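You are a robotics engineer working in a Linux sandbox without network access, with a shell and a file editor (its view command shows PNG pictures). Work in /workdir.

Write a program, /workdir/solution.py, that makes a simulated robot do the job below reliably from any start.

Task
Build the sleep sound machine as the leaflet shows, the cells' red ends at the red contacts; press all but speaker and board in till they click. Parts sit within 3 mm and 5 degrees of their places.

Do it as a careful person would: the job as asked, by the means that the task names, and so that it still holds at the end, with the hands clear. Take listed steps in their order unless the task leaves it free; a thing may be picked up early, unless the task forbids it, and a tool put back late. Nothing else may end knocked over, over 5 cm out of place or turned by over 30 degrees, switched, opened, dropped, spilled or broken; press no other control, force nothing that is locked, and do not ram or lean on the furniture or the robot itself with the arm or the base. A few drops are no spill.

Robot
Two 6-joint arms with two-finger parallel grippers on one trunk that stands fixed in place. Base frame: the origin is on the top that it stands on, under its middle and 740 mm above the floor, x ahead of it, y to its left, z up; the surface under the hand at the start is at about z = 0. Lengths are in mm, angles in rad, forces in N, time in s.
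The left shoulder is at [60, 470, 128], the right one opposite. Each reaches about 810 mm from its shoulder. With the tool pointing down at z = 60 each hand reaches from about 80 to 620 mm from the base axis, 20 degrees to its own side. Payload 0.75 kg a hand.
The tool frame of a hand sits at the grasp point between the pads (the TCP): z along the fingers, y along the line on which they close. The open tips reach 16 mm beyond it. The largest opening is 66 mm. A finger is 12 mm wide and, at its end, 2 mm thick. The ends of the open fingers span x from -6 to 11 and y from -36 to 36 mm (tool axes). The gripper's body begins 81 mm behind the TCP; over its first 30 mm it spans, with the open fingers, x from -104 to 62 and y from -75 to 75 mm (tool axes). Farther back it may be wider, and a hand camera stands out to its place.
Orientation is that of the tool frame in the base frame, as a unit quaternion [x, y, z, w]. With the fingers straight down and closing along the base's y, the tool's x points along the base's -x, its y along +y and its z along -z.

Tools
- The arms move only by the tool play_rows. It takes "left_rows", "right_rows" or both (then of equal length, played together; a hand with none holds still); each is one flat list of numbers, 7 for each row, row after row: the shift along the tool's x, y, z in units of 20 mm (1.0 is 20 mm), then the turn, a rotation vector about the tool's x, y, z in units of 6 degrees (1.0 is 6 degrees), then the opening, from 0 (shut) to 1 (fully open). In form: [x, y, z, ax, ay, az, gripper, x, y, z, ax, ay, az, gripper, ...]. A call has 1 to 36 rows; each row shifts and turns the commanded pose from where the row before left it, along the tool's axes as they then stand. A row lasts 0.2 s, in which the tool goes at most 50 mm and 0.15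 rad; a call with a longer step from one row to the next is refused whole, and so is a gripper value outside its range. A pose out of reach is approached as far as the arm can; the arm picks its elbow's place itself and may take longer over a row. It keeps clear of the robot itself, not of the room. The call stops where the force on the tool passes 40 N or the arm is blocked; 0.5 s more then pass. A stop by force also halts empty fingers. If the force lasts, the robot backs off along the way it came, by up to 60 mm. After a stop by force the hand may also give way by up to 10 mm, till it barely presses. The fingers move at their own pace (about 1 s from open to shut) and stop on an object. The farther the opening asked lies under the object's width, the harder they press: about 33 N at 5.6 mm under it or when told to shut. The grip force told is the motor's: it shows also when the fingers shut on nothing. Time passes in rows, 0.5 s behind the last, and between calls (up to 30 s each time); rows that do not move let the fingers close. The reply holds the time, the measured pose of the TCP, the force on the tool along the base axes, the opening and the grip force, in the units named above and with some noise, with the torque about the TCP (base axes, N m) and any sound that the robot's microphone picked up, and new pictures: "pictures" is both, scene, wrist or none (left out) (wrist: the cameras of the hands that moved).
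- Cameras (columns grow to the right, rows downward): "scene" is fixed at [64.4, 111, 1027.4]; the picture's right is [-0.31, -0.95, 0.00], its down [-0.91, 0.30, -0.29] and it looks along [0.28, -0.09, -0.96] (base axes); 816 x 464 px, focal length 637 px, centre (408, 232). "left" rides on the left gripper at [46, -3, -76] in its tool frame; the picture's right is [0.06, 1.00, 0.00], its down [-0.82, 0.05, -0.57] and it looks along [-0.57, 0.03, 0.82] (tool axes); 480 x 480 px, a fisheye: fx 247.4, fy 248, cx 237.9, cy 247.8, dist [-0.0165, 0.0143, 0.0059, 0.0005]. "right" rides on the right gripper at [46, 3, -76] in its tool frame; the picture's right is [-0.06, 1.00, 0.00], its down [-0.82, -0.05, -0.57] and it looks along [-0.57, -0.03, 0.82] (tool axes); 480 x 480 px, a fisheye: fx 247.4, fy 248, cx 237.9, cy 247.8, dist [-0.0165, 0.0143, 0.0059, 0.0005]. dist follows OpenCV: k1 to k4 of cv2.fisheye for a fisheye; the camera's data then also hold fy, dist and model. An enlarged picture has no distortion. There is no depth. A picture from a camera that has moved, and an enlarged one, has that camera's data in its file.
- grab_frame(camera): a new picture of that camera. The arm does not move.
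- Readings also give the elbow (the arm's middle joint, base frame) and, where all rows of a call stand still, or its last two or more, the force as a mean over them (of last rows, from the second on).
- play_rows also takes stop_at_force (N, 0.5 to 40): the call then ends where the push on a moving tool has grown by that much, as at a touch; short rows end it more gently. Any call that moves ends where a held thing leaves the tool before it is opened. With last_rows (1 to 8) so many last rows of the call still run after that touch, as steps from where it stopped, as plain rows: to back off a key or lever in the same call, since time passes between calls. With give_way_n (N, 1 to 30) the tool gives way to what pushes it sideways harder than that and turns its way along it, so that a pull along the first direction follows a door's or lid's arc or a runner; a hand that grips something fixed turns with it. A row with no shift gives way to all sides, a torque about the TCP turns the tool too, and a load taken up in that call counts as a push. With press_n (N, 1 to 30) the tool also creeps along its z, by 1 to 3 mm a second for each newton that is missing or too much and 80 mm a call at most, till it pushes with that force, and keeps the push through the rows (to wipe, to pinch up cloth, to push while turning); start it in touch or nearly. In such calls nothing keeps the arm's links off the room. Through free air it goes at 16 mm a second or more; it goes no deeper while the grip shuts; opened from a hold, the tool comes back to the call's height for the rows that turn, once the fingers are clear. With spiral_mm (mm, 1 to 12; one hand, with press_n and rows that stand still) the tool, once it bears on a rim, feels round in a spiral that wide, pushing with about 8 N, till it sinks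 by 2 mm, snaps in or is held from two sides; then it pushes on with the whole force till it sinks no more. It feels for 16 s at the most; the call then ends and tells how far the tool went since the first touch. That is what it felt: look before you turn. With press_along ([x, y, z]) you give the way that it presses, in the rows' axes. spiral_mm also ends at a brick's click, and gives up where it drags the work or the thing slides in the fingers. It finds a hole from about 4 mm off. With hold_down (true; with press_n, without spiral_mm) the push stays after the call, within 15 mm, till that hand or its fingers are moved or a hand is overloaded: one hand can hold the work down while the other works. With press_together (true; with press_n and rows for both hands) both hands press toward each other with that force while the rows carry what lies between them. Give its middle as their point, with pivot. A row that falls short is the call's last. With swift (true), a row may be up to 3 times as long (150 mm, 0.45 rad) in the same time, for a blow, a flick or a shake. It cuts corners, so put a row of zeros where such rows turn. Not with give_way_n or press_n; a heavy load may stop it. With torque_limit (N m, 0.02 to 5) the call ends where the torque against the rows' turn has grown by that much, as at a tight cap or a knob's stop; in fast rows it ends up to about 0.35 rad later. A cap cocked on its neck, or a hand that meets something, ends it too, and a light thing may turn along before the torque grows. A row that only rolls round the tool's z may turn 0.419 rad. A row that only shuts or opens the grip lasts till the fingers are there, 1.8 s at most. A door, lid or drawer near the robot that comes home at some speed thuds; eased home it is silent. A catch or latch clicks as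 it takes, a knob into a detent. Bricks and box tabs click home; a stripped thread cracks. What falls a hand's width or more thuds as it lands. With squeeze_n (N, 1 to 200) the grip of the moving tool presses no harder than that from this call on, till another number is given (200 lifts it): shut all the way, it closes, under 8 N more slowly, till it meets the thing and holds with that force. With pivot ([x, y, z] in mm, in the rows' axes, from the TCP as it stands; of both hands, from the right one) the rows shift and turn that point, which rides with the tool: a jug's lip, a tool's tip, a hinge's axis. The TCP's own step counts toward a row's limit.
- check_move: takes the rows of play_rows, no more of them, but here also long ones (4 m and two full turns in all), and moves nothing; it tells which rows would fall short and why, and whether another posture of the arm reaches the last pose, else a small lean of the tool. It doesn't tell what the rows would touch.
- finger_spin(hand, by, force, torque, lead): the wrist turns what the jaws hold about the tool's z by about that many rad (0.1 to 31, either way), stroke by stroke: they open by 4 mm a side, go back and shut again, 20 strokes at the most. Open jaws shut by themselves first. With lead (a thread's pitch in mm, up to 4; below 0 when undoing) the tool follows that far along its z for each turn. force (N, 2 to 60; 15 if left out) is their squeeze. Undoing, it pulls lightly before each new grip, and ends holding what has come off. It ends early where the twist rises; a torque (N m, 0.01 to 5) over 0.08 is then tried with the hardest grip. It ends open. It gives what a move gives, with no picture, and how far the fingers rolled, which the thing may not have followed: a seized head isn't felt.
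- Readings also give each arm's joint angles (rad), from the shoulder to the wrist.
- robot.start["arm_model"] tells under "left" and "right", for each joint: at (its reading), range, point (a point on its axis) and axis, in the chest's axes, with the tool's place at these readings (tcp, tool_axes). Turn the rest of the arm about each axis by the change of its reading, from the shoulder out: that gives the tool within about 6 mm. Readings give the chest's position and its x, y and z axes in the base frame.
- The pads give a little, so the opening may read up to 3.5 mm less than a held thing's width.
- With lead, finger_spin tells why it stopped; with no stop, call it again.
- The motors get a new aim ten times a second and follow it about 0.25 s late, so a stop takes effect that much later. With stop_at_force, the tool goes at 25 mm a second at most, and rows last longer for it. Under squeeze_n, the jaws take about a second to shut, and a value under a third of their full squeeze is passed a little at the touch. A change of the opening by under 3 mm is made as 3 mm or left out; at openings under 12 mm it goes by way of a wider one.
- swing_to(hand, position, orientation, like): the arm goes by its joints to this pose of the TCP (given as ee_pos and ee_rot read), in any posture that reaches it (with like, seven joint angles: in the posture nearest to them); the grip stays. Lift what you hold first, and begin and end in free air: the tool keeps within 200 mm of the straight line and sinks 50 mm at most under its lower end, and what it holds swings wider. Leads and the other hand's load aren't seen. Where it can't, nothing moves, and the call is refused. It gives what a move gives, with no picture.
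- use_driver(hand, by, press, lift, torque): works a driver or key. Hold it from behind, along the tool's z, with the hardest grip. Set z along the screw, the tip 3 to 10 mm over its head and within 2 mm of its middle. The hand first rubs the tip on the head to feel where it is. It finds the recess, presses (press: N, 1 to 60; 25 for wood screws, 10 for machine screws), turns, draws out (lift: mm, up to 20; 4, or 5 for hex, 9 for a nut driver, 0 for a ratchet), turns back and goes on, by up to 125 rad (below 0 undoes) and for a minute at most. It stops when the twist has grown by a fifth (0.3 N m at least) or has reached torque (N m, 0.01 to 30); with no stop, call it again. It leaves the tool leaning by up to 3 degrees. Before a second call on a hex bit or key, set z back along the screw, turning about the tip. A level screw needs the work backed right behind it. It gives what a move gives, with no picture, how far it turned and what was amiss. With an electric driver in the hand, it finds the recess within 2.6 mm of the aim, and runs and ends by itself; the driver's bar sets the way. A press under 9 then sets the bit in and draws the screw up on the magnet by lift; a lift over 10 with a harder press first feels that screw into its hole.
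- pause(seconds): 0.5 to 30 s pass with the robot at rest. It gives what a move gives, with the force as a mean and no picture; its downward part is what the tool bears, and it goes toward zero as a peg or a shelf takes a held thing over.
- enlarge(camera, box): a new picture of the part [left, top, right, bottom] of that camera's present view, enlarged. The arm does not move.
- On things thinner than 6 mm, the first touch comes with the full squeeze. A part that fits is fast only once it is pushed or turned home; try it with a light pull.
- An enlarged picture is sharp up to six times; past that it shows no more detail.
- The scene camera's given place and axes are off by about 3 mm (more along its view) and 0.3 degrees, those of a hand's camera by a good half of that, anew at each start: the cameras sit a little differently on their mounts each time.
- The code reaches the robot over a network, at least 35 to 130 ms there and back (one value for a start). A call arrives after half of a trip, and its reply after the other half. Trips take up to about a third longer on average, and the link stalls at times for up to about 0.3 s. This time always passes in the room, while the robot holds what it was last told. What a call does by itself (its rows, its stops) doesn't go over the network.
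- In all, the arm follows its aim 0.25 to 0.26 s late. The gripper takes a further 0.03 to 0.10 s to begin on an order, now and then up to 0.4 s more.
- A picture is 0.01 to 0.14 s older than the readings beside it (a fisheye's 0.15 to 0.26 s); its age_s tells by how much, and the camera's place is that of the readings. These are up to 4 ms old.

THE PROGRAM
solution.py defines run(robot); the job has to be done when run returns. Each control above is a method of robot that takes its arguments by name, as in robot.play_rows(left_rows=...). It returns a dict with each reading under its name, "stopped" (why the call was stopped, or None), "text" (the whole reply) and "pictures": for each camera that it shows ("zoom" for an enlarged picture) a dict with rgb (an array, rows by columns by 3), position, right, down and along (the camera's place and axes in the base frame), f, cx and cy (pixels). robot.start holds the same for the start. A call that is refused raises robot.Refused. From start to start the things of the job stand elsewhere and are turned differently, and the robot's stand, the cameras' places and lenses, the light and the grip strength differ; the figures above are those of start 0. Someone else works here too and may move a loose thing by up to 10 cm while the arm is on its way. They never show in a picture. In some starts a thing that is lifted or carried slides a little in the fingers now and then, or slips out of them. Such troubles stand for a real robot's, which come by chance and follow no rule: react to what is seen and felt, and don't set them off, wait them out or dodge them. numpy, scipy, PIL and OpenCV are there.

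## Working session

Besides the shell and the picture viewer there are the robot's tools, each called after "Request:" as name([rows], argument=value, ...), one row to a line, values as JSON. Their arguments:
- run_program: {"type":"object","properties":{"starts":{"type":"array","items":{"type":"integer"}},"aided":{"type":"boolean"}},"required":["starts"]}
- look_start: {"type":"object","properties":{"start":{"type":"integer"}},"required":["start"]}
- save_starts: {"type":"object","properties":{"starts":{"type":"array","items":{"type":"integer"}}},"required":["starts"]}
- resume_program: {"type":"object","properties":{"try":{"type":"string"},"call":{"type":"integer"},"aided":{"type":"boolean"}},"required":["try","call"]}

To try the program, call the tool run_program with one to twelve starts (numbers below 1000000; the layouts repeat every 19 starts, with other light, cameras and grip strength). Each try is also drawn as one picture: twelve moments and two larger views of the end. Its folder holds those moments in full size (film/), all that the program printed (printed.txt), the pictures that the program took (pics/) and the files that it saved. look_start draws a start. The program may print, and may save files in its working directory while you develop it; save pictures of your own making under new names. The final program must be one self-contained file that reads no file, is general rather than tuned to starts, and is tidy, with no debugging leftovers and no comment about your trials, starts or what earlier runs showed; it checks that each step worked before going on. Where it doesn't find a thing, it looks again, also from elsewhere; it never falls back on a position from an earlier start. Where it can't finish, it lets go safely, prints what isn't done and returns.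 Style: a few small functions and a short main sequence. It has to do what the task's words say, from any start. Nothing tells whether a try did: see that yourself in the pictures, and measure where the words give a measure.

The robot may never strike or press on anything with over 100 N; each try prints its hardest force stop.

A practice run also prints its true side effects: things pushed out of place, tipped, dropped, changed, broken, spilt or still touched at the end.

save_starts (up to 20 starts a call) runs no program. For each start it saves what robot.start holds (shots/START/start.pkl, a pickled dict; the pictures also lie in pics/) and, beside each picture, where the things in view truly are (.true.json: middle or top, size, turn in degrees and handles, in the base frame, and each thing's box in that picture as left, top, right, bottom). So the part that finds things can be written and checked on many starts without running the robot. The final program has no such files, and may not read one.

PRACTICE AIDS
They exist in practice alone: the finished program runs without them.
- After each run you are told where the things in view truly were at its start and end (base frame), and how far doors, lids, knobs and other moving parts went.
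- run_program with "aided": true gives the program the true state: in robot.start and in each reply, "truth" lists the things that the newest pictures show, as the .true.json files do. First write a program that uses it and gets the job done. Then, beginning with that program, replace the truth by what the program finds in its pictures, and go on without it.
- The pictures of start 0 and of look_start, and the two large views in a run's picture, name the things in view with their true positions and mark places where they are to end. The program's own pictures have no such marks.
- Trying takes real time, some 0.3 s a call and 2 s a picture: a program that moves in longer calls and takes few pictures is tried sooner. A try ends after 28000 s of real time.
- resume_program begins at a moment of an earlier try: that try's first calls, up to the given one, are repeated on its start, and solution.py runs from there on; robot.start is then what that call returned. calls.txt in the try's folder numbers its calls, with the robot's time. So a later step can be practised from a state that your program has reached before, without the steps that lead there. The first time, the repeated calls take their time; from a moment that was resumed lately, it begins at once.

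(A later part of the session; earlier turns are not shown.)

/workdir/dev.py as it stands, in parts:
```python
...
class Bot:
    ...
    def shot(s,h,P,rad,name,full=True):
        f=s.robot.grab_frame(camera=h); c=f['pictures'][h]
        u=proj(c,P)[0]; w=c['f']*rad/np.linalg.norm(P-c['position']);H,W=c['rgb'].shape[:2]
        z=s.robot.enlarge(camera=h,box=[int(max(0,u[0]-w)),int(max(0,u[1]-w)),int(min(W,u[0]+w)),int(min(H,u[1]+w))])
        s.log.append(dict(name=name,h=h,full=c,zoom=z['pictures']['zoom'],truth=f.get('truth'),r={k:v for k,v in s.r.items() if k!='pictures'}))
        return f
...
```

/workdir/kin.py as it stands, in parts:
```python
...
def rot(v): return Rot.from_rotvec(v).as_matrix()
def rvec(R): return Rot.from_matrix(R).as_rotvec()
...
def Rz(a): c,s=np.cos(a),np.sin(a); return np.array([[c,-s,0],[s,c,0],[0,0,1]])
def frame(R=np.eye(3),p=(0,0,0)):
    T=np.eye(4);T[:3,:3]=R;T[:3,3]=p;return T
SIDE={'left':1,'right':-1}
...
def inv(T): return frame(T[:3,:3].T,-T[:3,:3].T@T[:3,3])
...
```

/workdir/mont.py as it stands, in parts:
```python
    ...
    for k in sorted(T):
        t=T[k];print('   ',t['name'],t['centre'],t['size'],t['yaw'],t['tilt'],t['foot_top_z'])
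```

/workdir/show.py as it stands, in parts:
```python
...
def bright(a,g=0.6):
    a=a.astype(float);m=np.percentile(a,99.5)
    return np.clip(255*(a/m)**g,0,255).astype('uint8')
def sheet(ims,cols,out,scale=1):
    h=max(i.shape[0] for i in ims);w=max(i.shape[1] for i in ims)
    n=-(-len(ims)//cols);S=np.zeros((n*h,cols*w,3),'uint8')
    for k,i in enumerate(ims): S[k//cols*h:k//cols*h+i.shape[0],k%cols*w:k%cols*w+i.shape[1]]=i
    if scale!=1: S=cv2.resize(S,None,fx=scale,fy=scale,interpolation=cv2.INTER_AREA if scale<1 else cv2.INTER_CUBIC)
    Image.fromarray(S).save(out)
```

View /tmp/a.png

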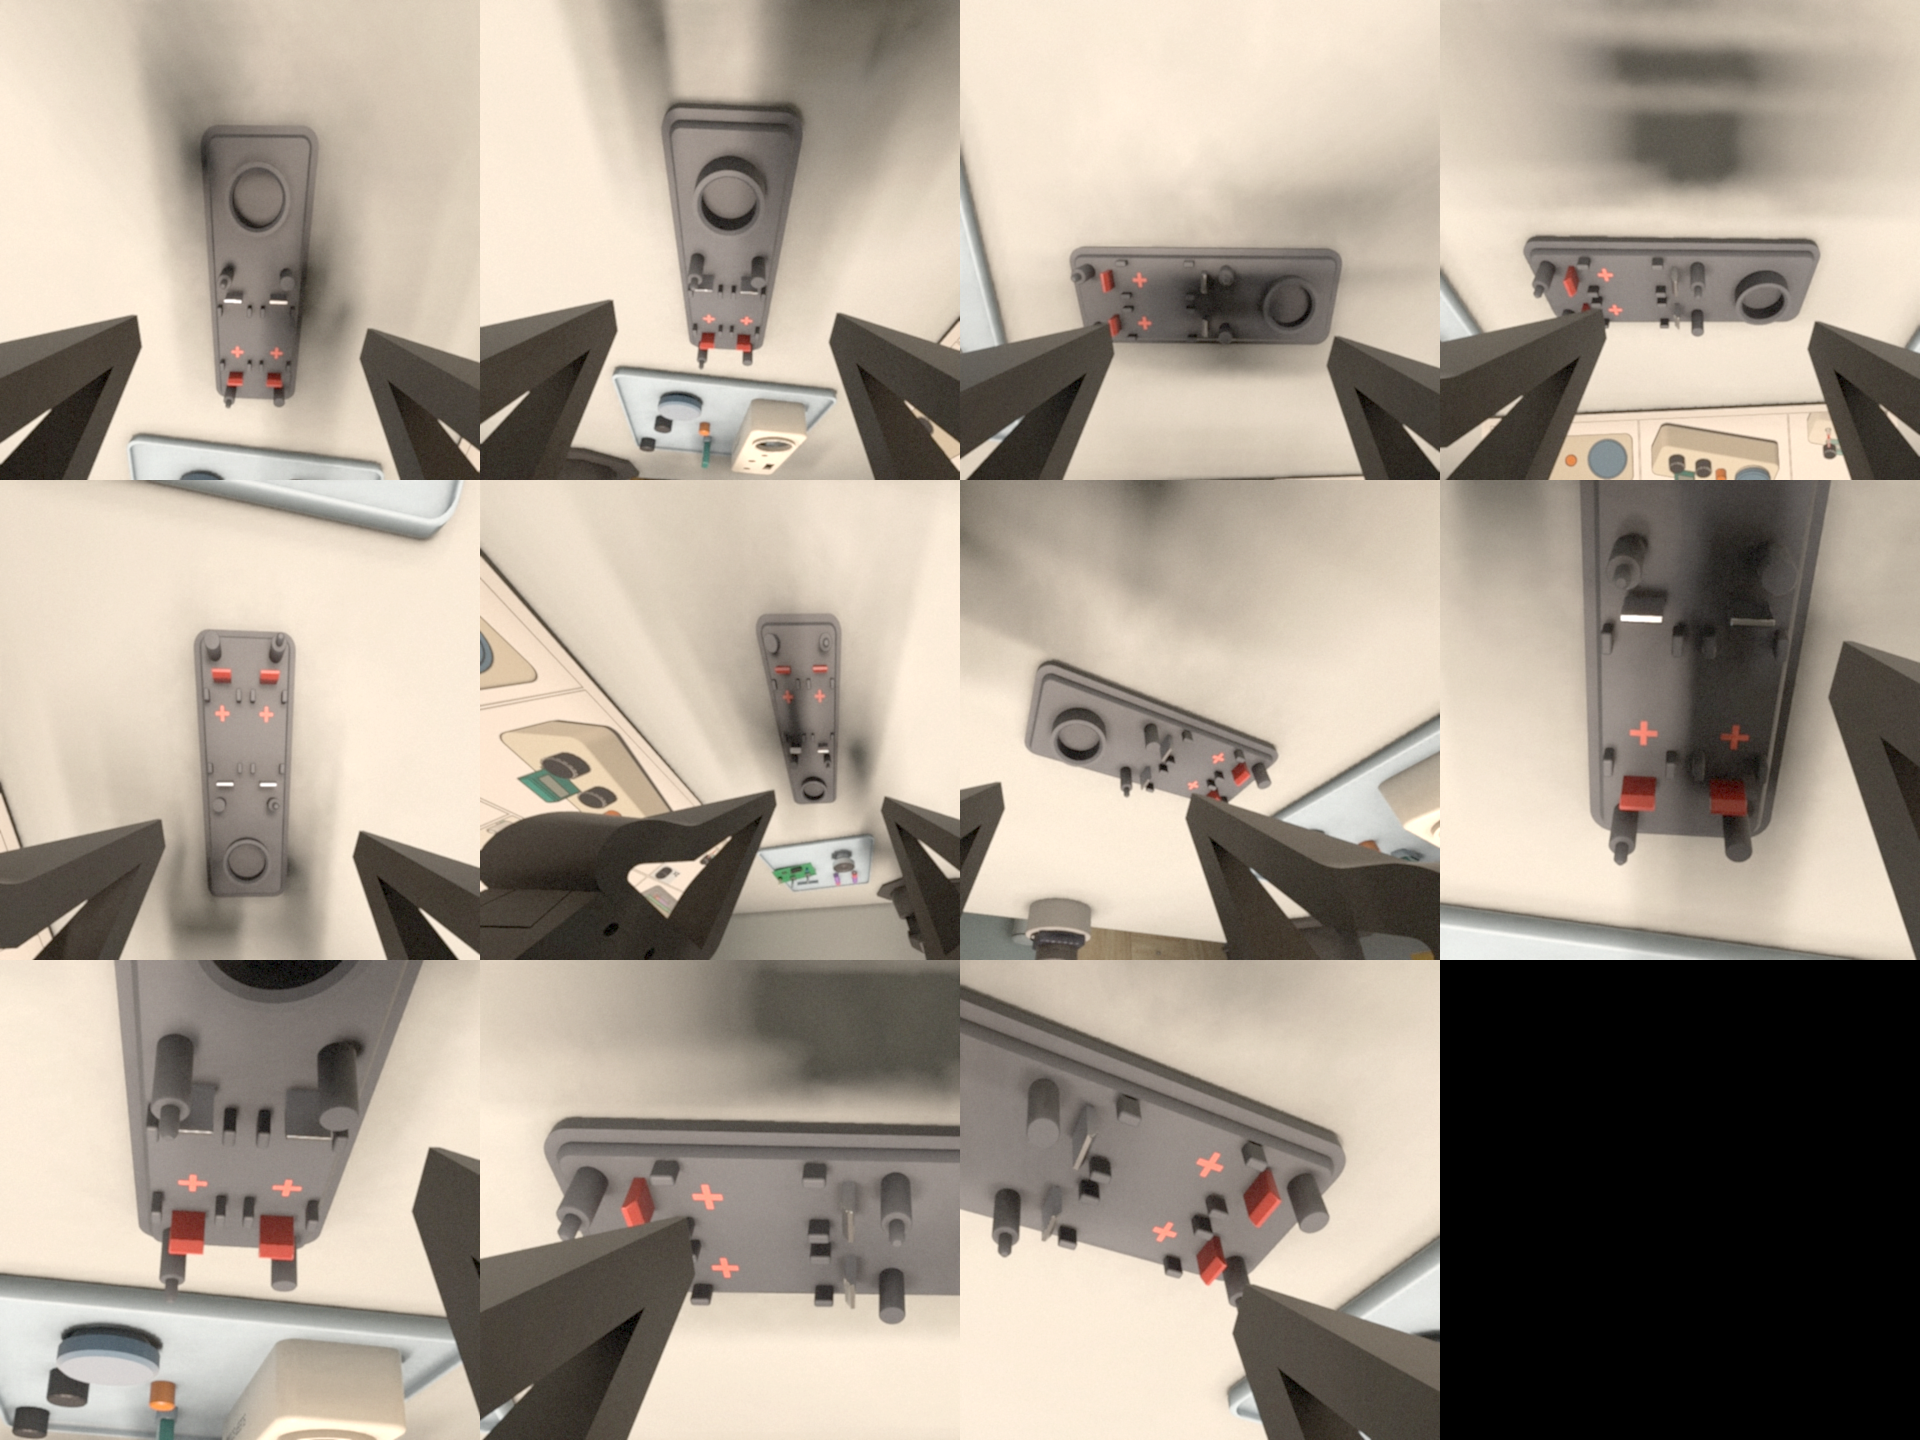

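View /tmp/b.png

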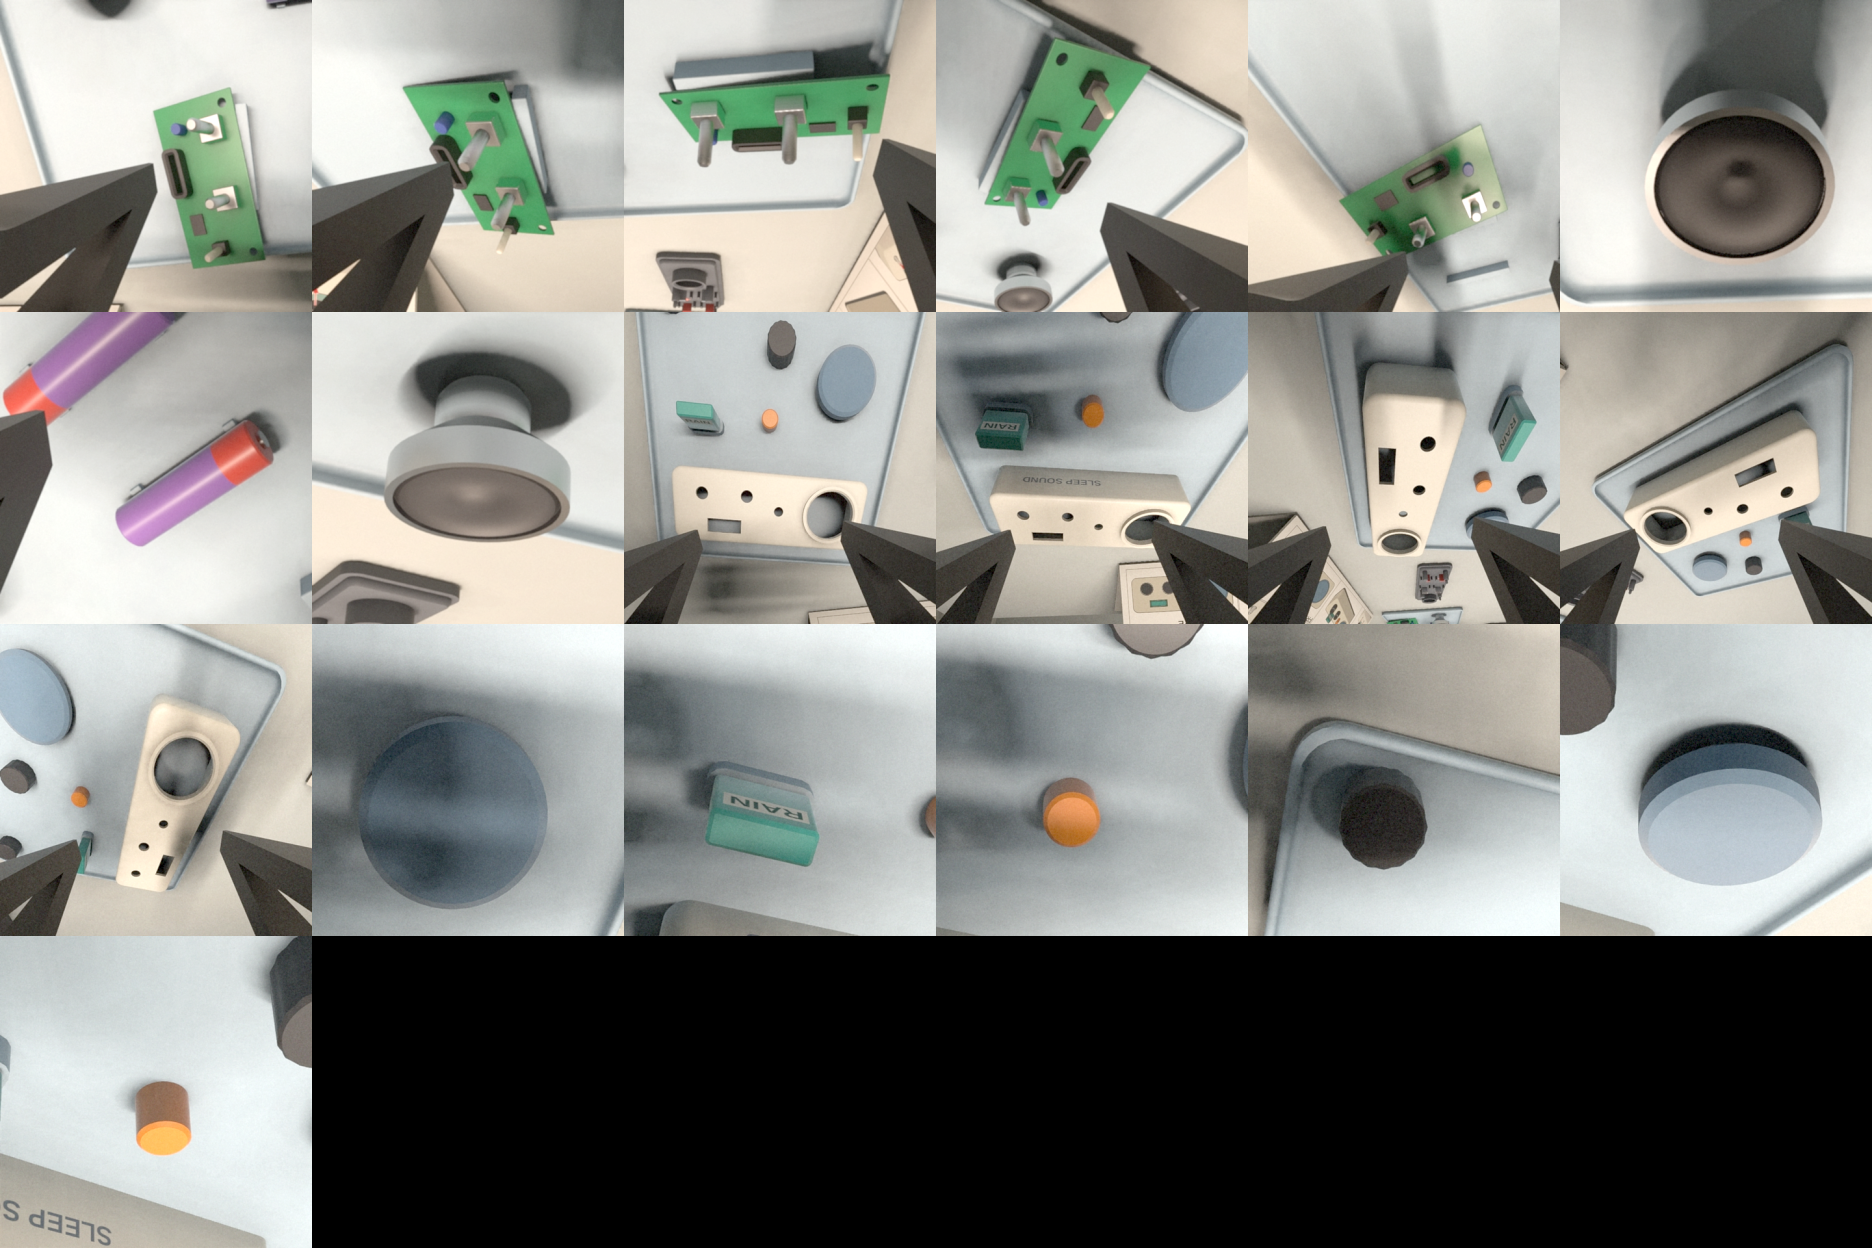

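```bash
cd /workdir; cat > vis.py <<'E'
import numpy as np,cv2
from kin import *
def app(T,P): return np.asarray(P,float)@T[:3,:3].T+T[:3,3]
def campose(c): return frame(np.c_[c['right'],c['down'],c['along']],c['position'])
def pix(c,P):
    x,y,z=P[...,0],P[...,1],P[...,2]
    if c.get('model')=='fisheye':
        r=np.hypot(x,y)+1e-9;t=np.arctan2(r,z);k=c['dist'];s=t*(1+k[0]*t**2+k[1]*t**4+k[2]*t**6+k[3]*t**8)/r
    else: s=1/np.maximum(z,1e-3)
    return np.stack([c['cx']+c['f']*s*x,c['cy']+c.get('fy',c['f'])*s*y],-1)+OFF(c)
def OFF(c): return -0.5
def outline(s,step):
    x,y,a,b,r=s[:5];out=[]
    for k,(sx,sy) in enumerate([(1,1),(-1,1),(-1,-1),(1,-1)]):
        n=int(np.ceil(r*np.pi/2/step)) if r>0.6 else 0
        if a==b==r: n=max(n,3)
        for t in (np.arange(n)+.5)/max(n,1)*np.pi/2+k*np.pi/2: out.append((sx,sy,np.cos(t),np.sin(t)))
        L=2*((a if k%2==0 else b)-r);n=int(round(L/step)) if L>0.5 else 0
        for t in (np.arange(n)+.5)/max(n,1)*2-1: out.append([(-t,1,0,1),(-1,-t,-1,0),(t,-1,0,-1),(1,t,1,0)][k])
    return np.array(out).reshape(-1,4)
def samples(S,eye,step):
    """rows: solid, tx,ty,nx,ny,zf, vertical"""
    out=[]
    for i,s in enumerate(S):
        o=outline(s,step)
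        for zf in ((1,) if s[5]==s[6] else (0,1)): out.append(np.c_[np.full(len(o),i),o,np.full(len(o),zf),np.zeros(len(o))])
        n=int(abs(s[6]-s[5])/step)
        if n:
            t=np.linspace(0,2*np.pi,180,endpoint=False)+.01;N=np.c_[np.cos(t),np.sin(t)];sg=np.sign(N)
            f=((s[:2]+sg*(s[2:4]-s[4])+s[4]*N-eye[:2])*N).sum(1)
            for j in np.nonzero(f*np.roll(f,1)<0)[0]:
                out.append(np.array([[i,*sg[j],*N[j],z,1] for z in (np.arange(n)+.5)/n]))
    return np.vstack(out)
def points(S,E):
    s=S[E[:,0].astype(int)]
    P=np.c_[s[:,:2]+E[:,1:3]*(s[:,2:4]-s[:,4:5])+s[:,4:5]*E[:,3:5],s[:,5]+E[:,5]*(s[:,6]-s[:,5])]
    D=np.where(E[:,6:7]>0,[[0,0,1.]],np.c_[-E[:,4],E[:,3],0*E[:,3]])
    return P,D
def hidden(S,P,eye,m=0.15):
    S=S[S[:,6]>S[:,5]]
    if not len(S): return np.zeros(len(P),bool)
    d=(eye-P)[:,None];d=np.where(np.abs(d)<1e-6,1e-6,d)
    lo=np.c_[S[:,:2]-S[:,2:4],S[:,5]]+m;hi=np.c_[S[:,:2]+S[:,2:4],S[:,6]]-m
    a,b=(lo-P[:,None])/d,(hi-P[:,None])/d
    t0=np.maximum(np.minimum(a,b).max(2),0);t1=np.minimum(np.maximum(a,b).min(2),1)
    i,j=np.nonzero(t1>t0);t=t0[i,j,None]+(t1-t0)[i,j,None]*np.linspace(0,1,7)
    q=np.abs(P[i,None,:2]+t[...,None]*d[i,:,:2]-S[j,None,:2])-(S[j,None,2:4]-S[j,None,4:5])
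    hit=(np.linalg.norm(np.maximum(q,0),axis=2)<=np.maximum(S[j,4:5]-m,0)).any(1)
    out=np.zeros(len(P),bool);out[i[hit]]=True;return out
def feat(c):
    if 'feat' not in c:
        a=np.sqrt(c['rgb'].astype(np.float32)+2);c['feat']=cv2.GaussianBlur(a/np.percentile(a,90),(0,0),0.6)
    return c['feat']
def grab(F,U): return cv2.remap(F,U.reshape(len(U),-1,2).astype(np.float32),None,cv2.INTER_LINEAR,borderMode=cv2.BORDER_REPLICATE).reshape(U.shape[:-1]+(-1,))
def search(c,u,n,w):
    o=np.arange(-w-1.5,w+1.6,0.5);t=np.c_[-n[:,1],n[:,0]]
    U=u[:,None,None]+o[None,:,None,None]*n[:,None,None]+np.arange(-2,2.1)[None,None,:,None]*t[:,None,None]
    p=grab(feat(c),U).mean(2);g=np.linalg.norm(p[:,4:]-p[:,:-4],axis=2);o=o[2:-2]
    pk=(g[:,1:-1]>=g[:,2:])&(g[:,1:-1]>g[:,:-2])
    sc=pk*np.sqrt(g[:,1:-1])*np.exp(-0.5*(o[1:-1]/(0.7*w))**2)
    k=sc.argmax(1)+1;i=np.arange(len(u));a,b,cc=g[i,k-1],g[i,k],g[i,k+1]
    return o[k]+0.25*np.clip((a-cc)/np.minimum(a-2*b+cc,-1e-9),-1,1),b*(sc.max(1)>0)
def visible(c,S,T,step,occ=None):
    eye=inv(T)[:3,3];E=samples(S,eye,step);P,D=points(S,E)
    ok=~hidden(S,P,eye);u=pix(c,app(T,P));H,W=c['rgb'].shape[:2]
    ok&=(u>4).all(1)&(u<[W-5,H-5]).all(1)
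    if occ is not None: ok[ok]=occ[u[ok,1].astype(int),u[ok,0].astype(int)]==0
    return E[ok]
def normals(c,T,P,D):
    u=pix(c,app(T,P));t=pix(c,app(T,P+0.1*D))-u;t/=np.linalg.norm(t,axis=1,keepdims=True)+1e-9
    return u,np.c_[t[:,1],-t[:,0]]
def delta(x): return frame(rot(x[3:]),x[:3])
def fit(c,S,T,step=2,ws=(12,8,5,3,2,2),occ=None,prior=(20,20,20,.2,.2,.2)):
    T0=T
    for w in ws:
        E=visible(c,S,T,step,occ);P,D=points(S,E);u,n=normals(c,T,P,D);d,g=search(c,u,n,w)
        J=np.stack([((pix(c,app(T@delta(e*1e-4),P))-u)*n).sum(1)/1e-4 for e in np.eye(6)],1)
        W0=np.minimum(g/0.08,1)**2;x=np.zeros(6);K=np.diag(1/np.square(prior));Dl=inv(T0)@T;x0=np.r_[Dl[:3,3],rvec(Dl[:3,:3])]
        for s in (w/2,w/3,w/4,w/5,w/6):
            W=W0/(1+((d-J@x)/max(s,.4))**2)**2
            x=np.linalg.solve(J.T@(W[:,None]*J)+K,J.T@(W*d)-K@x0)
        T=T@delta(x)
    return T,dict(E=E,u=u+d[:,None]*n,n=n,W=W,res=d-J@x,q=W.mean())
def shift(c,S,T,rad,step=3,occ=None):
    """coarse 2-D search"""
    P,D=points(S,visible(c,S,T,step,occ));u,n=normals(c,T,P,D)
    F=cv2.GaussianBlur(feat(c),(0,0),1.5);G=np.dstack([cv2.Sobel(F,-1,1,0),cv2.Sobel(F,-1,0,1)])/8
    o=np.stack(np.meshgrid(*[np.arange(-rad,rad+1,2.)]*2),-1).reshape(-1,2)
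    g=grab(G,u[None]+o[:,None]);s=np.minimum(np.linalg.norm(g[...,:3]*n[:,:1]+g[...,3:]*n[:,1:],axis=2),0.05).mean(1)
    b=o[s.argmax()];p=app(T,P.mean(0));p2=p+np.r_[b*p[2]/c['f'],0]
    return frame(rot(np.cross(p/np.linalg.norm(p),p2/np.linalg.norm(p2))))@T
def draw(c,S,T,sc=2,step=1,im=None,col=(255,255,0),occ=None):
    from show import bright
    if im is None: im=cv2.resize(bright(c['rgb']),None,fx=sc,fy=sc,interpolation=cv2.INTER_CUBIC)
    for u in pix(c,app(T,points(S,visible(c,S,T,step,occ))[0])): cv2.circle(im,tuple(np.round((u+.5)*sc-.5).astype(int)),0 if sc<2 else 1,col,-1)
    return im
def ortho(c,T,z,a,b,k=6):
    from show import bright
    X,Y=np.meshgrid(np.arange(-a,a,1/k),np.arange(b,-b,-1/k));U=pix(c,app(T,np.stack([X,Y,0*X+z],-1)))
    im=cv2.remap(bright(c['rgb']),U.astype(np.float32),None,cv2.INTER_CUBIC)
    for x in range(-int(a//10)*10,int(a),10):
        cv2.putText(im,str(x),(int((x+a)*k)+1,10),0,.35,(0,0,255))
        for y in range(-int(b//10)*10,int(b),10): cv2.circle(im,(int((x+a)*k),int((b-y)*k)),1,(0,0,255),-1)
    return im
def box(x,y,a,b,z0,z1,r=0): return [x,y,a,b,r,z0,z1]
def cyl(x,y,r,z0,z1): return [x,y,r,r,r,z0,z1]
def truepose(t,z=None):
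    return frame(Rz(np.radians(t['yaw'])),[*t['centre'][:2],t['foot_top_z'][0] if z is None else z])
E
cat > t1.py <<'E'
from vis import *;from show import *
np.set_printoptions(suppress=True,precision=2,linewidth=200)
L=pickle.load(open('runs/005_start14/log.pkl','rb'))
S=np.array([box(0,0,80,29,0,4,7),box(0,0,77,26,4,8,5),cyl(-50,0,16,8,18),cyl(-50,0,13,18,18)],float)
ims=[];Ts={}
for i,l in enumerate(L):
    if l['name']!='chassis':continue
    c=l['zoom'];t=[t for t in l['truth'] if 'chassis' in t['name']][0];T0=inv(campose(c))@truepose(t)
    T=shift(c,S,T0,70);T,f=fit(c,S,T);T,f=fit(c,S,T);Ts[i]=T
    e=campose(c)@T@inv(truepose(t));print(i,f['q'],(campose(c)@T)[:3,3],np.degrees(rvec(e[:3,:3])))
    ims.append(draw(c,S,T,1))
pickle.dump(Ts,open('/tmp/Ts.pkl','wb'))
sheet(ims[:8],4,'/tmp/a.png',0.8)
sheet([ortho(L[i]['zoom'],Ts[i],8,85,36,7) for i in (8,6)],1,'/tmp/b.png')
E
python3 t1.py
```

```text
4 0.34974538172051944 [341.01  13.58  -5.64] [-3.8  -8.67  3.73]
5 0.3032608678081816 [335.77  17.6   -2.92] [1.46 0.7  3.5 ]
6 0.3241085027268255 [337.93  14.31   2.07] [-0.11 -1.92  4.09]
7 0.17384061917387966 [330.99   7.14   7.66] [-2.11 -1.04  0.55]
8 0.20161414574033842 [335.98  15.22   0.54] [-0.21 -6.41  2.22]
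9 0.4090837135722662 [337.4   13.    -0.12] [-0.9  -3.42  4.56]
10 0.32588693512022215 [336.28  17.07 -14.  ] [2.02 6.87 4.55]
11 0.1641402219169889 [338.98  12.89  -5.18] [-2.69 -0.17  1.15]
12 0.09978405016111198 [334.06  19.63  -2.96] [0.99 3.32 2.19]
13 0.1479595337598419 [336.96   6.97   1.74] [-10.29  -2.69  -6.5 ]
14 0.2376982699119928 [335.57  10.13  -7.42] [7.53 1.5  0.43]
```

View /tmp/b.png

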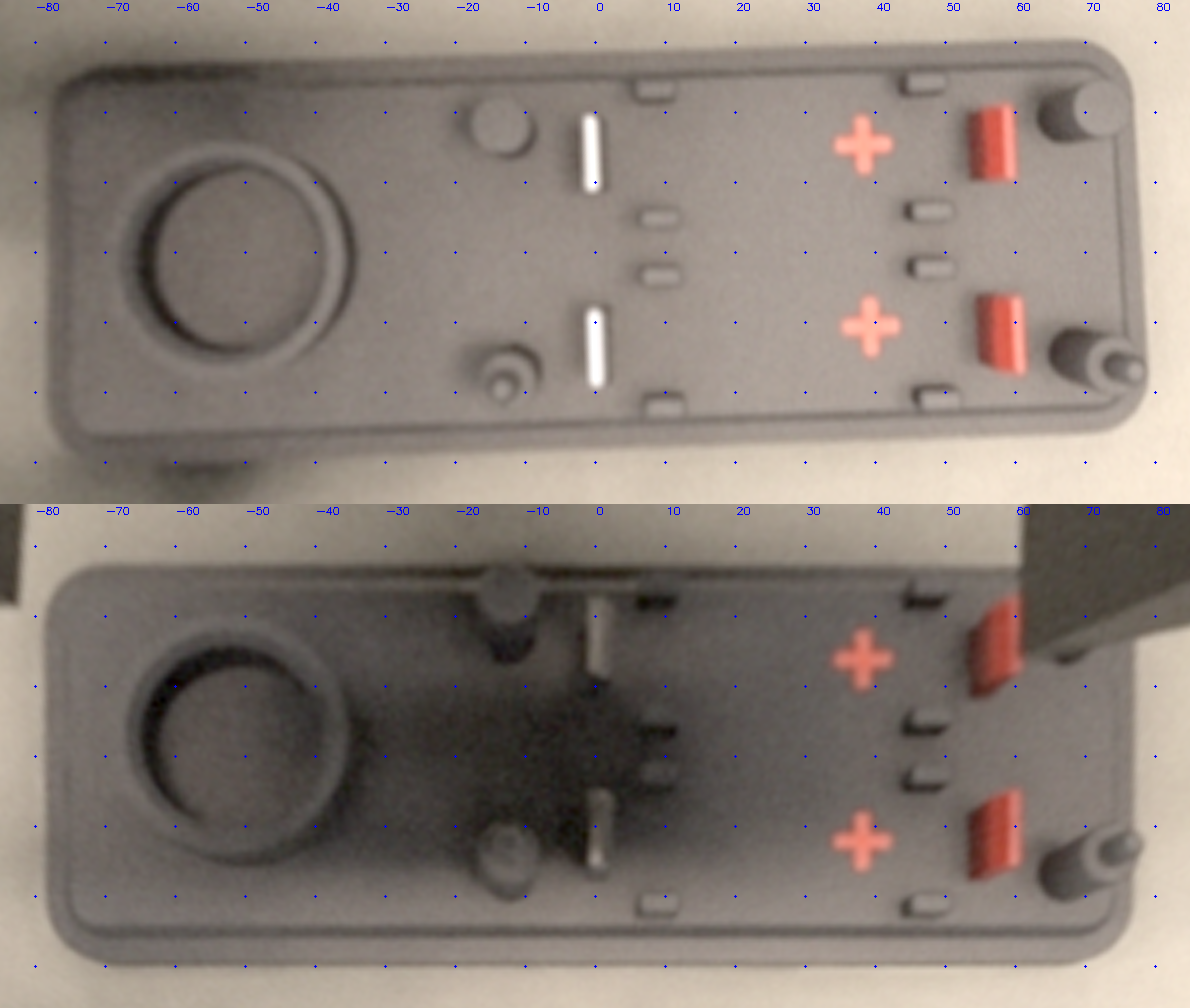

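```bash
cd /workdir; cat > vis.py <<'E'
import numpy as np,cv2
from kin import *
NONE,DARK,RED,GREEN,PURPLE,METAL,CREAM,BLUE,TEAL,ORANGE,HOLE,PALE=range(12)
TINT=np.array([[0,0,0],[-1,-1,-1],[1.2,-.6,-.6],[-.9,.9,0],[.2,-.9,.7],[0,0,0],[.25,0,-.25],[-.6,-.2,.2],[-.9,.45,.45],[1.1,0,-1.1],[-1,-1,-1],[-.2,0,.2]])
def app(T,P): return np.asarray(P,float)@T[:3,:3].T+T[:3,3]
def campose(c): return frame(np.c_[c['right'],c['down'],c['along']],c['position'])
def pix(c,P):
    x,y,z=P[...,0],P[...,1],P[...,2]
    if c.get('model')=='fisheye':
        r=np.hypot(x,y)+1e-9;t=np.arctan2(r,z);k=c['dist'];s=t*(1+k[0]*t**2+k[1]*t**4+k[2]*t**6+k[3]*t**8)/r
    else: s=1/np.maximum(z,1.)
    return np.stack([c['cx']+c['f']*s*x,c['cy']+c.get('fy',c['f'])*s*y],-1)-0.5
def outline(s,step):
    x,y,a,b,r=s[:5];out=[]
    for k,(sx,sy) in enumerate([(1,1),(-1,1),(-1,-1),(1,-1)]):
        n=int(np.ceil(r*np.pi/2/step)) if r>0.6 else 0
        if abs(a-r)+abs(b-r)<.01: n=max(n,3)
        for t in (np.arange(n)+.5)/max(n,1)*np.pi/2+k*np.pi/2: out.append((sx,sy,np.cos(t),np.sin(t)))
        L=2*((a if k%2==0 else b)-r);n=int(round(L/step)) if L>0.5 else 0
        for t in (np.arange(n)+.5)/max(n,1)*2-1: out.append([(-t,1,0,1),(-1,-t,-1,0),(t,-1,0,-1),(1,t,1,0)][k])
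    return np.array(out).reshape(-1,4)
AROUND=np.array([[np.cos(t),np.sin(t)] for t in (np.arange(180)+.5)*np.pi/90])
def rim(s): return s[:2]+np.sign(AROUND)*(s[2:4]-s[4])+s[4]*AROUND
def samples(S,eye,step):
    """rows: solid, tx,ty,nx,ny,zf, vertical"""
    out=[]
    for i,s in enumerate(S):
        o=outline(s,step);front=((eye[:2]-s[:2]-o[:,:2]*(s[2:4]-s[4])-s[4]*o[:,2:])*o[:,2:]).sum(1)>0
        for zf,seen in ((1,eye[2]>s[6]),(0,eye[2]<s[5]))[:1 if s[5]==s[6] else 2]:
            k=o[front|seen];out.append(np.c_[np.full(len(k),i),k,np.full(len(k),zf),np.zeros(len(k))])
        n=int(abs(s[6]-s[5])/step)
        if n:
            f=((rim(s)-eye[:2])*AROUND).sum(1)
            for j in np.nonzero(f*np.roll(f,1)<0)[0]:
                out.append(np.array([[i,*np.sign(AROUND[j]),*AROUND[j],z,1] for z in (np.arange(n)+.5)/n]))
    return np.vstack(out)
def points(S,E):
    s=S[E[:,0].astype(int)]
    P=np.c_[s[:,:2]+E[:,1:3]*(s[:,2:4]-s[:,4:5])+s[:,4:5]*E[:,3:5],s[:,5]+E[:,5]*(s[:,6]-s[:,5])]
    D=np.where(E[:,6:7]>0,[[0,0,1.]],np.c_[-E[:,4],E[:,3],0*E[:,3]])
    return P,D
def paint(c,S,T):
    eye=inv(T)[:3,3];order=np.lexsort((-np.linalg.norm(S[:,:2]-eye[:2],axis=1),S[:,6]>S[:,5],np.round(S[:,5]*(1 if eye[2]>S[:,5].mean() else -1))))
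    im=np.zeros(c['rgb'].shape[:2],np.uint8)
    for k,i in enumerate(order):
        s=S[i];o=rim(s)[::4];P=np.vstack([np.c_[o,0*o[:,0]+z] for z in s[5:7]])
        cv2.fillConvexPoly(im,cv2.convexHull(np.round(np.clip(pix(c,app(T,P)),-5e3,5e3)*16).astype(np.int32)),k+1,shift=4)
    return im,order
def feat(c):
    if 'feat' not in c: c['feat']=cv2.GaussianBlur(c['rgb'].astype(np.float32),(0,0),0.6)
    return c['feat']
def grab(F,U): return cv2.remap(F,U.reshape(len(U),-1,2).astype(np.float32),None,cv2.INTER_LINEAR,borderMode=cv2.BORDER_REPLICATE).reshape(U.shape[:-1]+(-1,))
def respond(g,m):
    a=np.linalg.norm(m,axis=-1);mag=np.linalg.norm(g,axis=-1);s=(g*m).sum(-1)/np.maximum(a,1e-6)
    return np.where(a>0,np.maximum(s,0),mag)
def search(c,u,n,m,w):
    o=np.arange(-w-1.5,w+1.6,0.5);t=np.c_[-n[:,1],n[:,0]]
    U=u[:,None,None]+o[None,:,None,None]*n[:,None,None]+np.arange(-2,2.1)[None,None,:,None]*t[:,None,None]
    p=grab(feat(c),U).mean(2);d=p[:,4:]-p[:,:-4];o=o[2:-2];g=np.linalg.norm(d,axis=2)
    r=respond(np.log((p[:,4:]+8)/(p[:,:-4]+8)),m[:,None])
    pk=(g[:,1:-1]>=g[:,2:])&(g[:,1:-1]>g[:,:-2]);r=np.minimum(r,g/12)
    sc=pk*r[:,1:-1]*np.exp(-0.5*(o[1:-1]/(0.8*w))**2)
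    k=sc.argmax(1)+1;i=np.arange(len(u));a,b,cc=g[i,k-1],g[i,k],g[i,k+1]
    return o[k]+0.25*np.clip((a-cc)/np.minimum(a-2*b+cc,-1e-9),-1,1),r[i,k]*(sc.max(1)>0)
def normals(c,T,P,D):
    u=pix(c,app(T,P));t=pix(c,app(T,P+0.1*D))-u;t/=np.linalg.norm(t,axis=1,keepdims=True)+1e-9
    return u,np.c_[t[:,1],-t[:,0]]
def visible(c,S,T,step,occ=None):
    E=samples(S,inv(T)[:3,3],step);u,n=normals(c,T,*points(S,E));H,W=c['rgb'].shape[:2]
    ok=(u>4).all(1)&(u<[W-5,H-5]).all(1);E,u,n=E[ok],u[ok],n[ok]
    im,order=paint(c,S,T);rank=np.argsort(order)+1
    at=lambda im,u:im[np.round(u[:,1]).astype(int),np.round(u[:,0]).astype(int)]
    a,b=at(im,u+1.6*n),at(im,u-1.6*n);own=rank[E[:,0].astype(int)]
    ok=(a<=own)&(b<=own);mat=np.r_[0,S[order,7]].astype(int)
    if occ is not None: ok&=at(occ,u)==0
    return E[ok],(TINT[mat[a]]-TINT[mat[b]])[ok]
def delta(x): return frame(rot(x[3:]),x[:3])
def fit(c,S,T,step=2,ws=(12,8,5,3,2,1.5),occ=None,prior=(20,20,20,.2,.2,.2)):
    T0=T
    for w in ws:
        E,m=visible(c,S,T,step,occ);P,D=points(S,E);u,n=normals(c,T,P,D);d,g=search(c,u,n,m,w)
        J=np.stack([((pix(c,app(T@delta(e*1e-4),P))-u)*n).sum(1)/1e-4 for e in np.eye(6)],1)
        key=m.any(1)
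        W0=np.minimum(g/0.3,1)**2*np.where(key,1,0.3 if w<=2 else 0);x=np.zeros(6);K=np.diag(1/np.square(prior));Dl=inv(T0)@T;x0=np.r_[Dl[:3,3],rvec(Dl[:3,:3])]
        for s in (w,w/2,w/3,w/4,w/5):
            W=W0/(1+((d-J@x)/max(s,.6))**2)**2
            x=np.linalg.solve(J.T@(W[:,None]*J)+K,J.T@(W*d)-K@x0)
        T=T@delta(x)
    return T,dict(E=E,u=u+d[:,None]*n,n=n,W=W,res=d-J@x,q=W[key].mean())
def shift(c,S,T,rad,step=3,occ=None,yaws=(0,)):
    F=cv2.GaussianBlur(np.log(feat(c)+8),(0,0),2);G=np.dstack([cv2.Sobel(F,-1,1,0),cv2.Sobel(F,-1,0,1)])/8
    o=np.stack(np.meshgrid(*[np.arange(-rad,rad+1,3.)]*2),-1).reshape(-1,2);best=(-1,)
    for y in yaws:
        Ty=T@frame(Rz(np.radians(y)));E,m=visible(c,S,Ty,step,occ);k=m.any(1);P,D=points(S,E[k]);u,n=normals(c,Ty,P,D)
        g=grab(G,u[None]+o[:,None]);s=np.minimum(respond(g[...,:3]*n[:,:1]+g[...,3:]*n[:,1:],m[k]),0.15).mean(1)
        if s.max()>best[0]: best=(s.max(),o[s.argmax()],Ty,P)
    _,b,T,P=best;p=app(T,P.mean(0));p2=p+np.r_[b*p[2]/c['f'],0]
    return frame(rot(np.cross(p/np.linalg.norm(p),p2/np.linalg.norm(p2))))@T
def box(x,y,a,b,z0,z1,m,r=0): return [x,y,a,b,r,z0,z1,m]
def cyl(x,y,r,z0,z1,m): return [x,y,r,r,r,z0,z1,m]
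def draw(c,S,T,sc=2,step=1,im=None,col=(255,255,0),occ=None):
    from show import bright
    if im is None: im=cv2.resize(bright(c['rgb']),None,fx=sc,fy=sc,interpolation=cv2.INTER_CUBIC)
    E,m=visible(c,S,T,step,occ)
    for u,k in zip(pix(c,app(T,points(S,E)[0])),m.any(1)): cv2.circle(im,tuple(np.round((u+.5)*sc-.5).astype(int)),0 if sc<2 else 1,col if k else (0,200,255),-1)
    return im
def ortho(c,T,z,a,b,k=6):
    from show import bright
    X,Y=np.meshgrid(np.arange(-a,a,1/k),np.arange(b,-b,-1/k));U=pix(c,app(T,np.stack([X,Y,0*X+z],-1)))
    im=cv2.remap(bright(c['rgb']),U.astype(np.float32),None,cv2.INTER_CUBIC)
    for x in range(-int(a//10)*10,int(a),10):
        cv2.putText(im,str(x),(int((x+a)*k)+1,10),0,.35,(0,0,255))
        for y in range(-int(b//10)*10,int(b),10): cv2.circle(im,(int((x+a)*k),int((b-y)*k)),1,(0,0,255),-1)
    return im
def truepose(t,z=None):
    return frame(Rz(np.radians(t['yaw'])),[*t['centre'][:2],t['foot_top_z'][0] if z is None else z])
E
cat > ba.py <<'E'
from vis import *
from scipy.optimize import least_squares
def bundle(make,par,free,views,rounds=(4,3,2,2,1.5),step=1.2,sig=2.):
    """views: list of [cam,T,occ]; par dict"""
    par=dict(par)
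    for w in rounds:
        S=make(**par);dS=[(make(**{**par,k:par[k]+1e-3})-S) for k in free];nf=len(free);N=nf+6*len(views)
        A=[];d=[];W0=[]
        for i,v in enumerate(views):
            c,T,occ=v[:3];E,m=visible(c,S,T,step,occ);P,D=points(S,E);u,n=normals(c,T,P,D);dd,g=search(c,u,n,m,w)
            J=np.zeros((len(u),N))
            for j in range(nf): J[:,j]=((pix(c,app(T,points(S+dS[j],E)[0]))-u)*n).sum(1)/1e-3
            for j,e in enumerate(np.eye(6)): J[:,nf+6*i+j]=((pix(c,app(T@delta(e*1e-4),P))-u)*n).sum(1)/1e-4
            A.append(J);d.append(dd);W0.append(np.minimum(g/0.3,1)**2)
        A=np.vstack(A);d=np.concatenate(d);W0=np.concatenate(W0);x=np.zeros(N)
        K=np.diag([1/sig**2]*nf+sum([list(1/np.square(v[3])) if len(v)>3 else [.01]*3+[100]*3 for v in views],[]))
        for s in (w,w/2,w/3,w/4):
            W=W0/(1+((d-A@x)/max(s,.5))**2)**2;H=A.T@(W[:,None]*A)+K;x=np.linalg.solve(H,A.T@(W*d))
        for j,k in enumerate(free): par[k]+=x[j]
        for i,v in enumerate(views): v[1]=v[1]@delta(x[nf+6*i:nf+6*i+6])
    sd=np.sqrt(np.diag(np.linalg.inv(H)))*.4
    print('rms',np.sqrt((W*(d-A@x)**2).sum()/W.sum()),'w',W.mean());print(', '.join('%s=%.2f(%.2f)'%(k,par[k],sd[j]) for j,k in enumerate(free)))
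    return par
def fingermask(c,h,g=33):
    im=np.zeros(c['rgb'].shape[:2],np.uint8)
    s=SIDE[h];M=frame(np.c_[[.06*s,.998,0],[-.817,.049*s,-.574],[-.574,.0345*s,.818]],[46,-3*s,-76])
    for y in (-1,1):
        P=np.array([[9,y*(g-3),18],[-9,y*(g-3),18],[9,y*(g+5),18],[-20,y*(g-3),-50],[18,y*(g+35),-40],[-20,y*(g+35),-40],[14,y*(g-3),-40]])
        cv2.fillConvexPoly(im,cv2.convexHull(np.clip(pix(c,app(inv(M),P)),-5e3,5e3).astype(np.int32)),1)
    return im
E
cat > t1.py <<'E'
from ba import *;from show import *
np.set_printoptions(suppress=True,precision=2,linewidth=200)
L=pickle.load(open('runs/005_start14/log.pkl','rb'))
def make(r0,h0,a1,b1,r1,h1,rx,ro,ri,rh,p0,p1,py,pr,ph,pinr,pinh,c0,c1,cy,cw,ct,ch,cw0,ct0,ch0,k0,k1,ki,ko,ka,kb,kh,xx,xl,xw):
    S=[box(0,0,80,29,0,h0,DARK,r0),box(0,0,a1,b1,h0,h1,DARK,r1),cyl(rx,0,ro,h1,rh,DARK),cyl(rx,0,ri,rh,rh,DARK)]
    for s in(-1,1):
        S+=[cyl(x,s*py,pr,h1,ph,DARK) for x in(p0,p1)]
        S+=[box(c1,s*cy,ct,cw,h1,ch,RED),box(c0,s*cy,ct0,cw0,h1,ch0,DARK),box(xx,s*cy,xl,xw,h1,h1,RED),box(xx,s*cy,xw,xl,h1,h1,RED)]
        S+=[box(x,s*y,ka,kb,h1,kh,DARK) for x in(k0,k1) for y in(ki,ko)]
    S+=[cyl(x,-py,pinr,ph,pinh,DARK) for x in(p0,p1)]
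    return np.array(S,float)
par=dict(r0=9,h0=4,a1=77,b1=26,r1=6,h1=7,rx=-51,ro=16,ri=13,rh=17,p0=-12,p1=69,py=17,pr=4,ph=27,pinr=1.8,pinh=33,c0=1,c1=56,cy=13,cw=5,ct=1,ch=22,cw0=5,ct0=1,ch0=22,k0=10,k1=47,ki=4,ko=22,ka=2.5,kb=1,kh=13,xx=39,xl=4,xw=.8)
if __name__=='__main__':
  S=make(**par);V=[]
  for i,l in enumerate(L):
    if l['name']!='chassis':continue
    c=l['zoom'];t=[t for t in l['truth'] if 'chassis' in t['name']][0];T0=inv(campose(c))@truepose(t);occ=fingermask(c,l['h'])
    T=shift(c,S,T0,60,occ=occ,yaws=(0,2,4,6));T,f=fit(c,S,T,occ=occ);V.append([c,T,occ])
  par=bundle(make,par,list(par),V,(8,6,5,4,4,3,3,2,2,2));S=make(**par)
  for c,T,occ in V:
    e=campose(c)@T@inv(truepose(t));print((campose(c)@T)[:3,3],np.degrees(rvec(e[:3,:3])))
  pickle.dump((par,V),open('/tmp/ch.pkl','wb'))
  sheet([draw(c,S,T,2,occ=occ)[100:860] for c,T,occ in [V[i] for i in(7,8,9,10)]],2,'/tmp/a.png',0.85)
E
python3 t1.py
```

```text
rms 0.2625092769618055 w 0.36441184026127904
r0=10.74(0.08), h0=0.04(0.02), a1=76.22(0.02), b1=25.94(0.01), r1=8.31(0.10), h1=7.60(0.03), rx=-49.81(0.03), ro=14.55(0.03), ri=13.93(0.02), rh=15.21(0.05), p0=-12.17(0.03), p1=66.37(0.03), py=16.65(0.01), pr=3.81(0.01), ph=23.70(0.03), pinr=1.91(0.01), pinh=28.74(0.06), c0=-0.53(0.03), c1=55.57(0.04), cy=12.84(0.02), cw=4.98(0.03), ct=0.03(0.02), ch=20.54(0.05), cw0=4.80(0.02), ct0=0.69(0.01), ch0=19.65(0.04), k0=8.52(0.03), k1=45.75(0.03), ki=3.93(0.01), ko=21.34(0.01), ka=2.59(0.01), kb=1.41(0.01), kh=13.66(0.05), xx=38.06(0.03), xl=3.80(0.03), xw=0.95(0.02)
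[339.75  14.15   2.83] [ 0.41 -3.19  4.2 ]
[335.57  19.24   1.43] [ 1.21 -1.01  3.48]
[337.4   14.64   6.13] [ 0.74 -3.87  4.22]
[329.8    7.15  10.37] [-1.79 -0.81  2.72]
[335.66  14.96   4.73] [ 1.43 -2.25  4.01]
[337.11  12.25   2.39] [-0.69 -3.47  4.94]
[339.67  17.57  -6.92] [ 2.71 -1.17  4.18]
[335.69  15.25   4.49] [ 0.93 -3.66  3.83]
[332.04  21.76   1.91] [ 1.7  -1.37  3.05]
[330.48   8.89   8.11] [-1.77 -1.71  2.61]
[338.06  17.5   -1.17] [ 3.63 -2.73  3.8 ]
```

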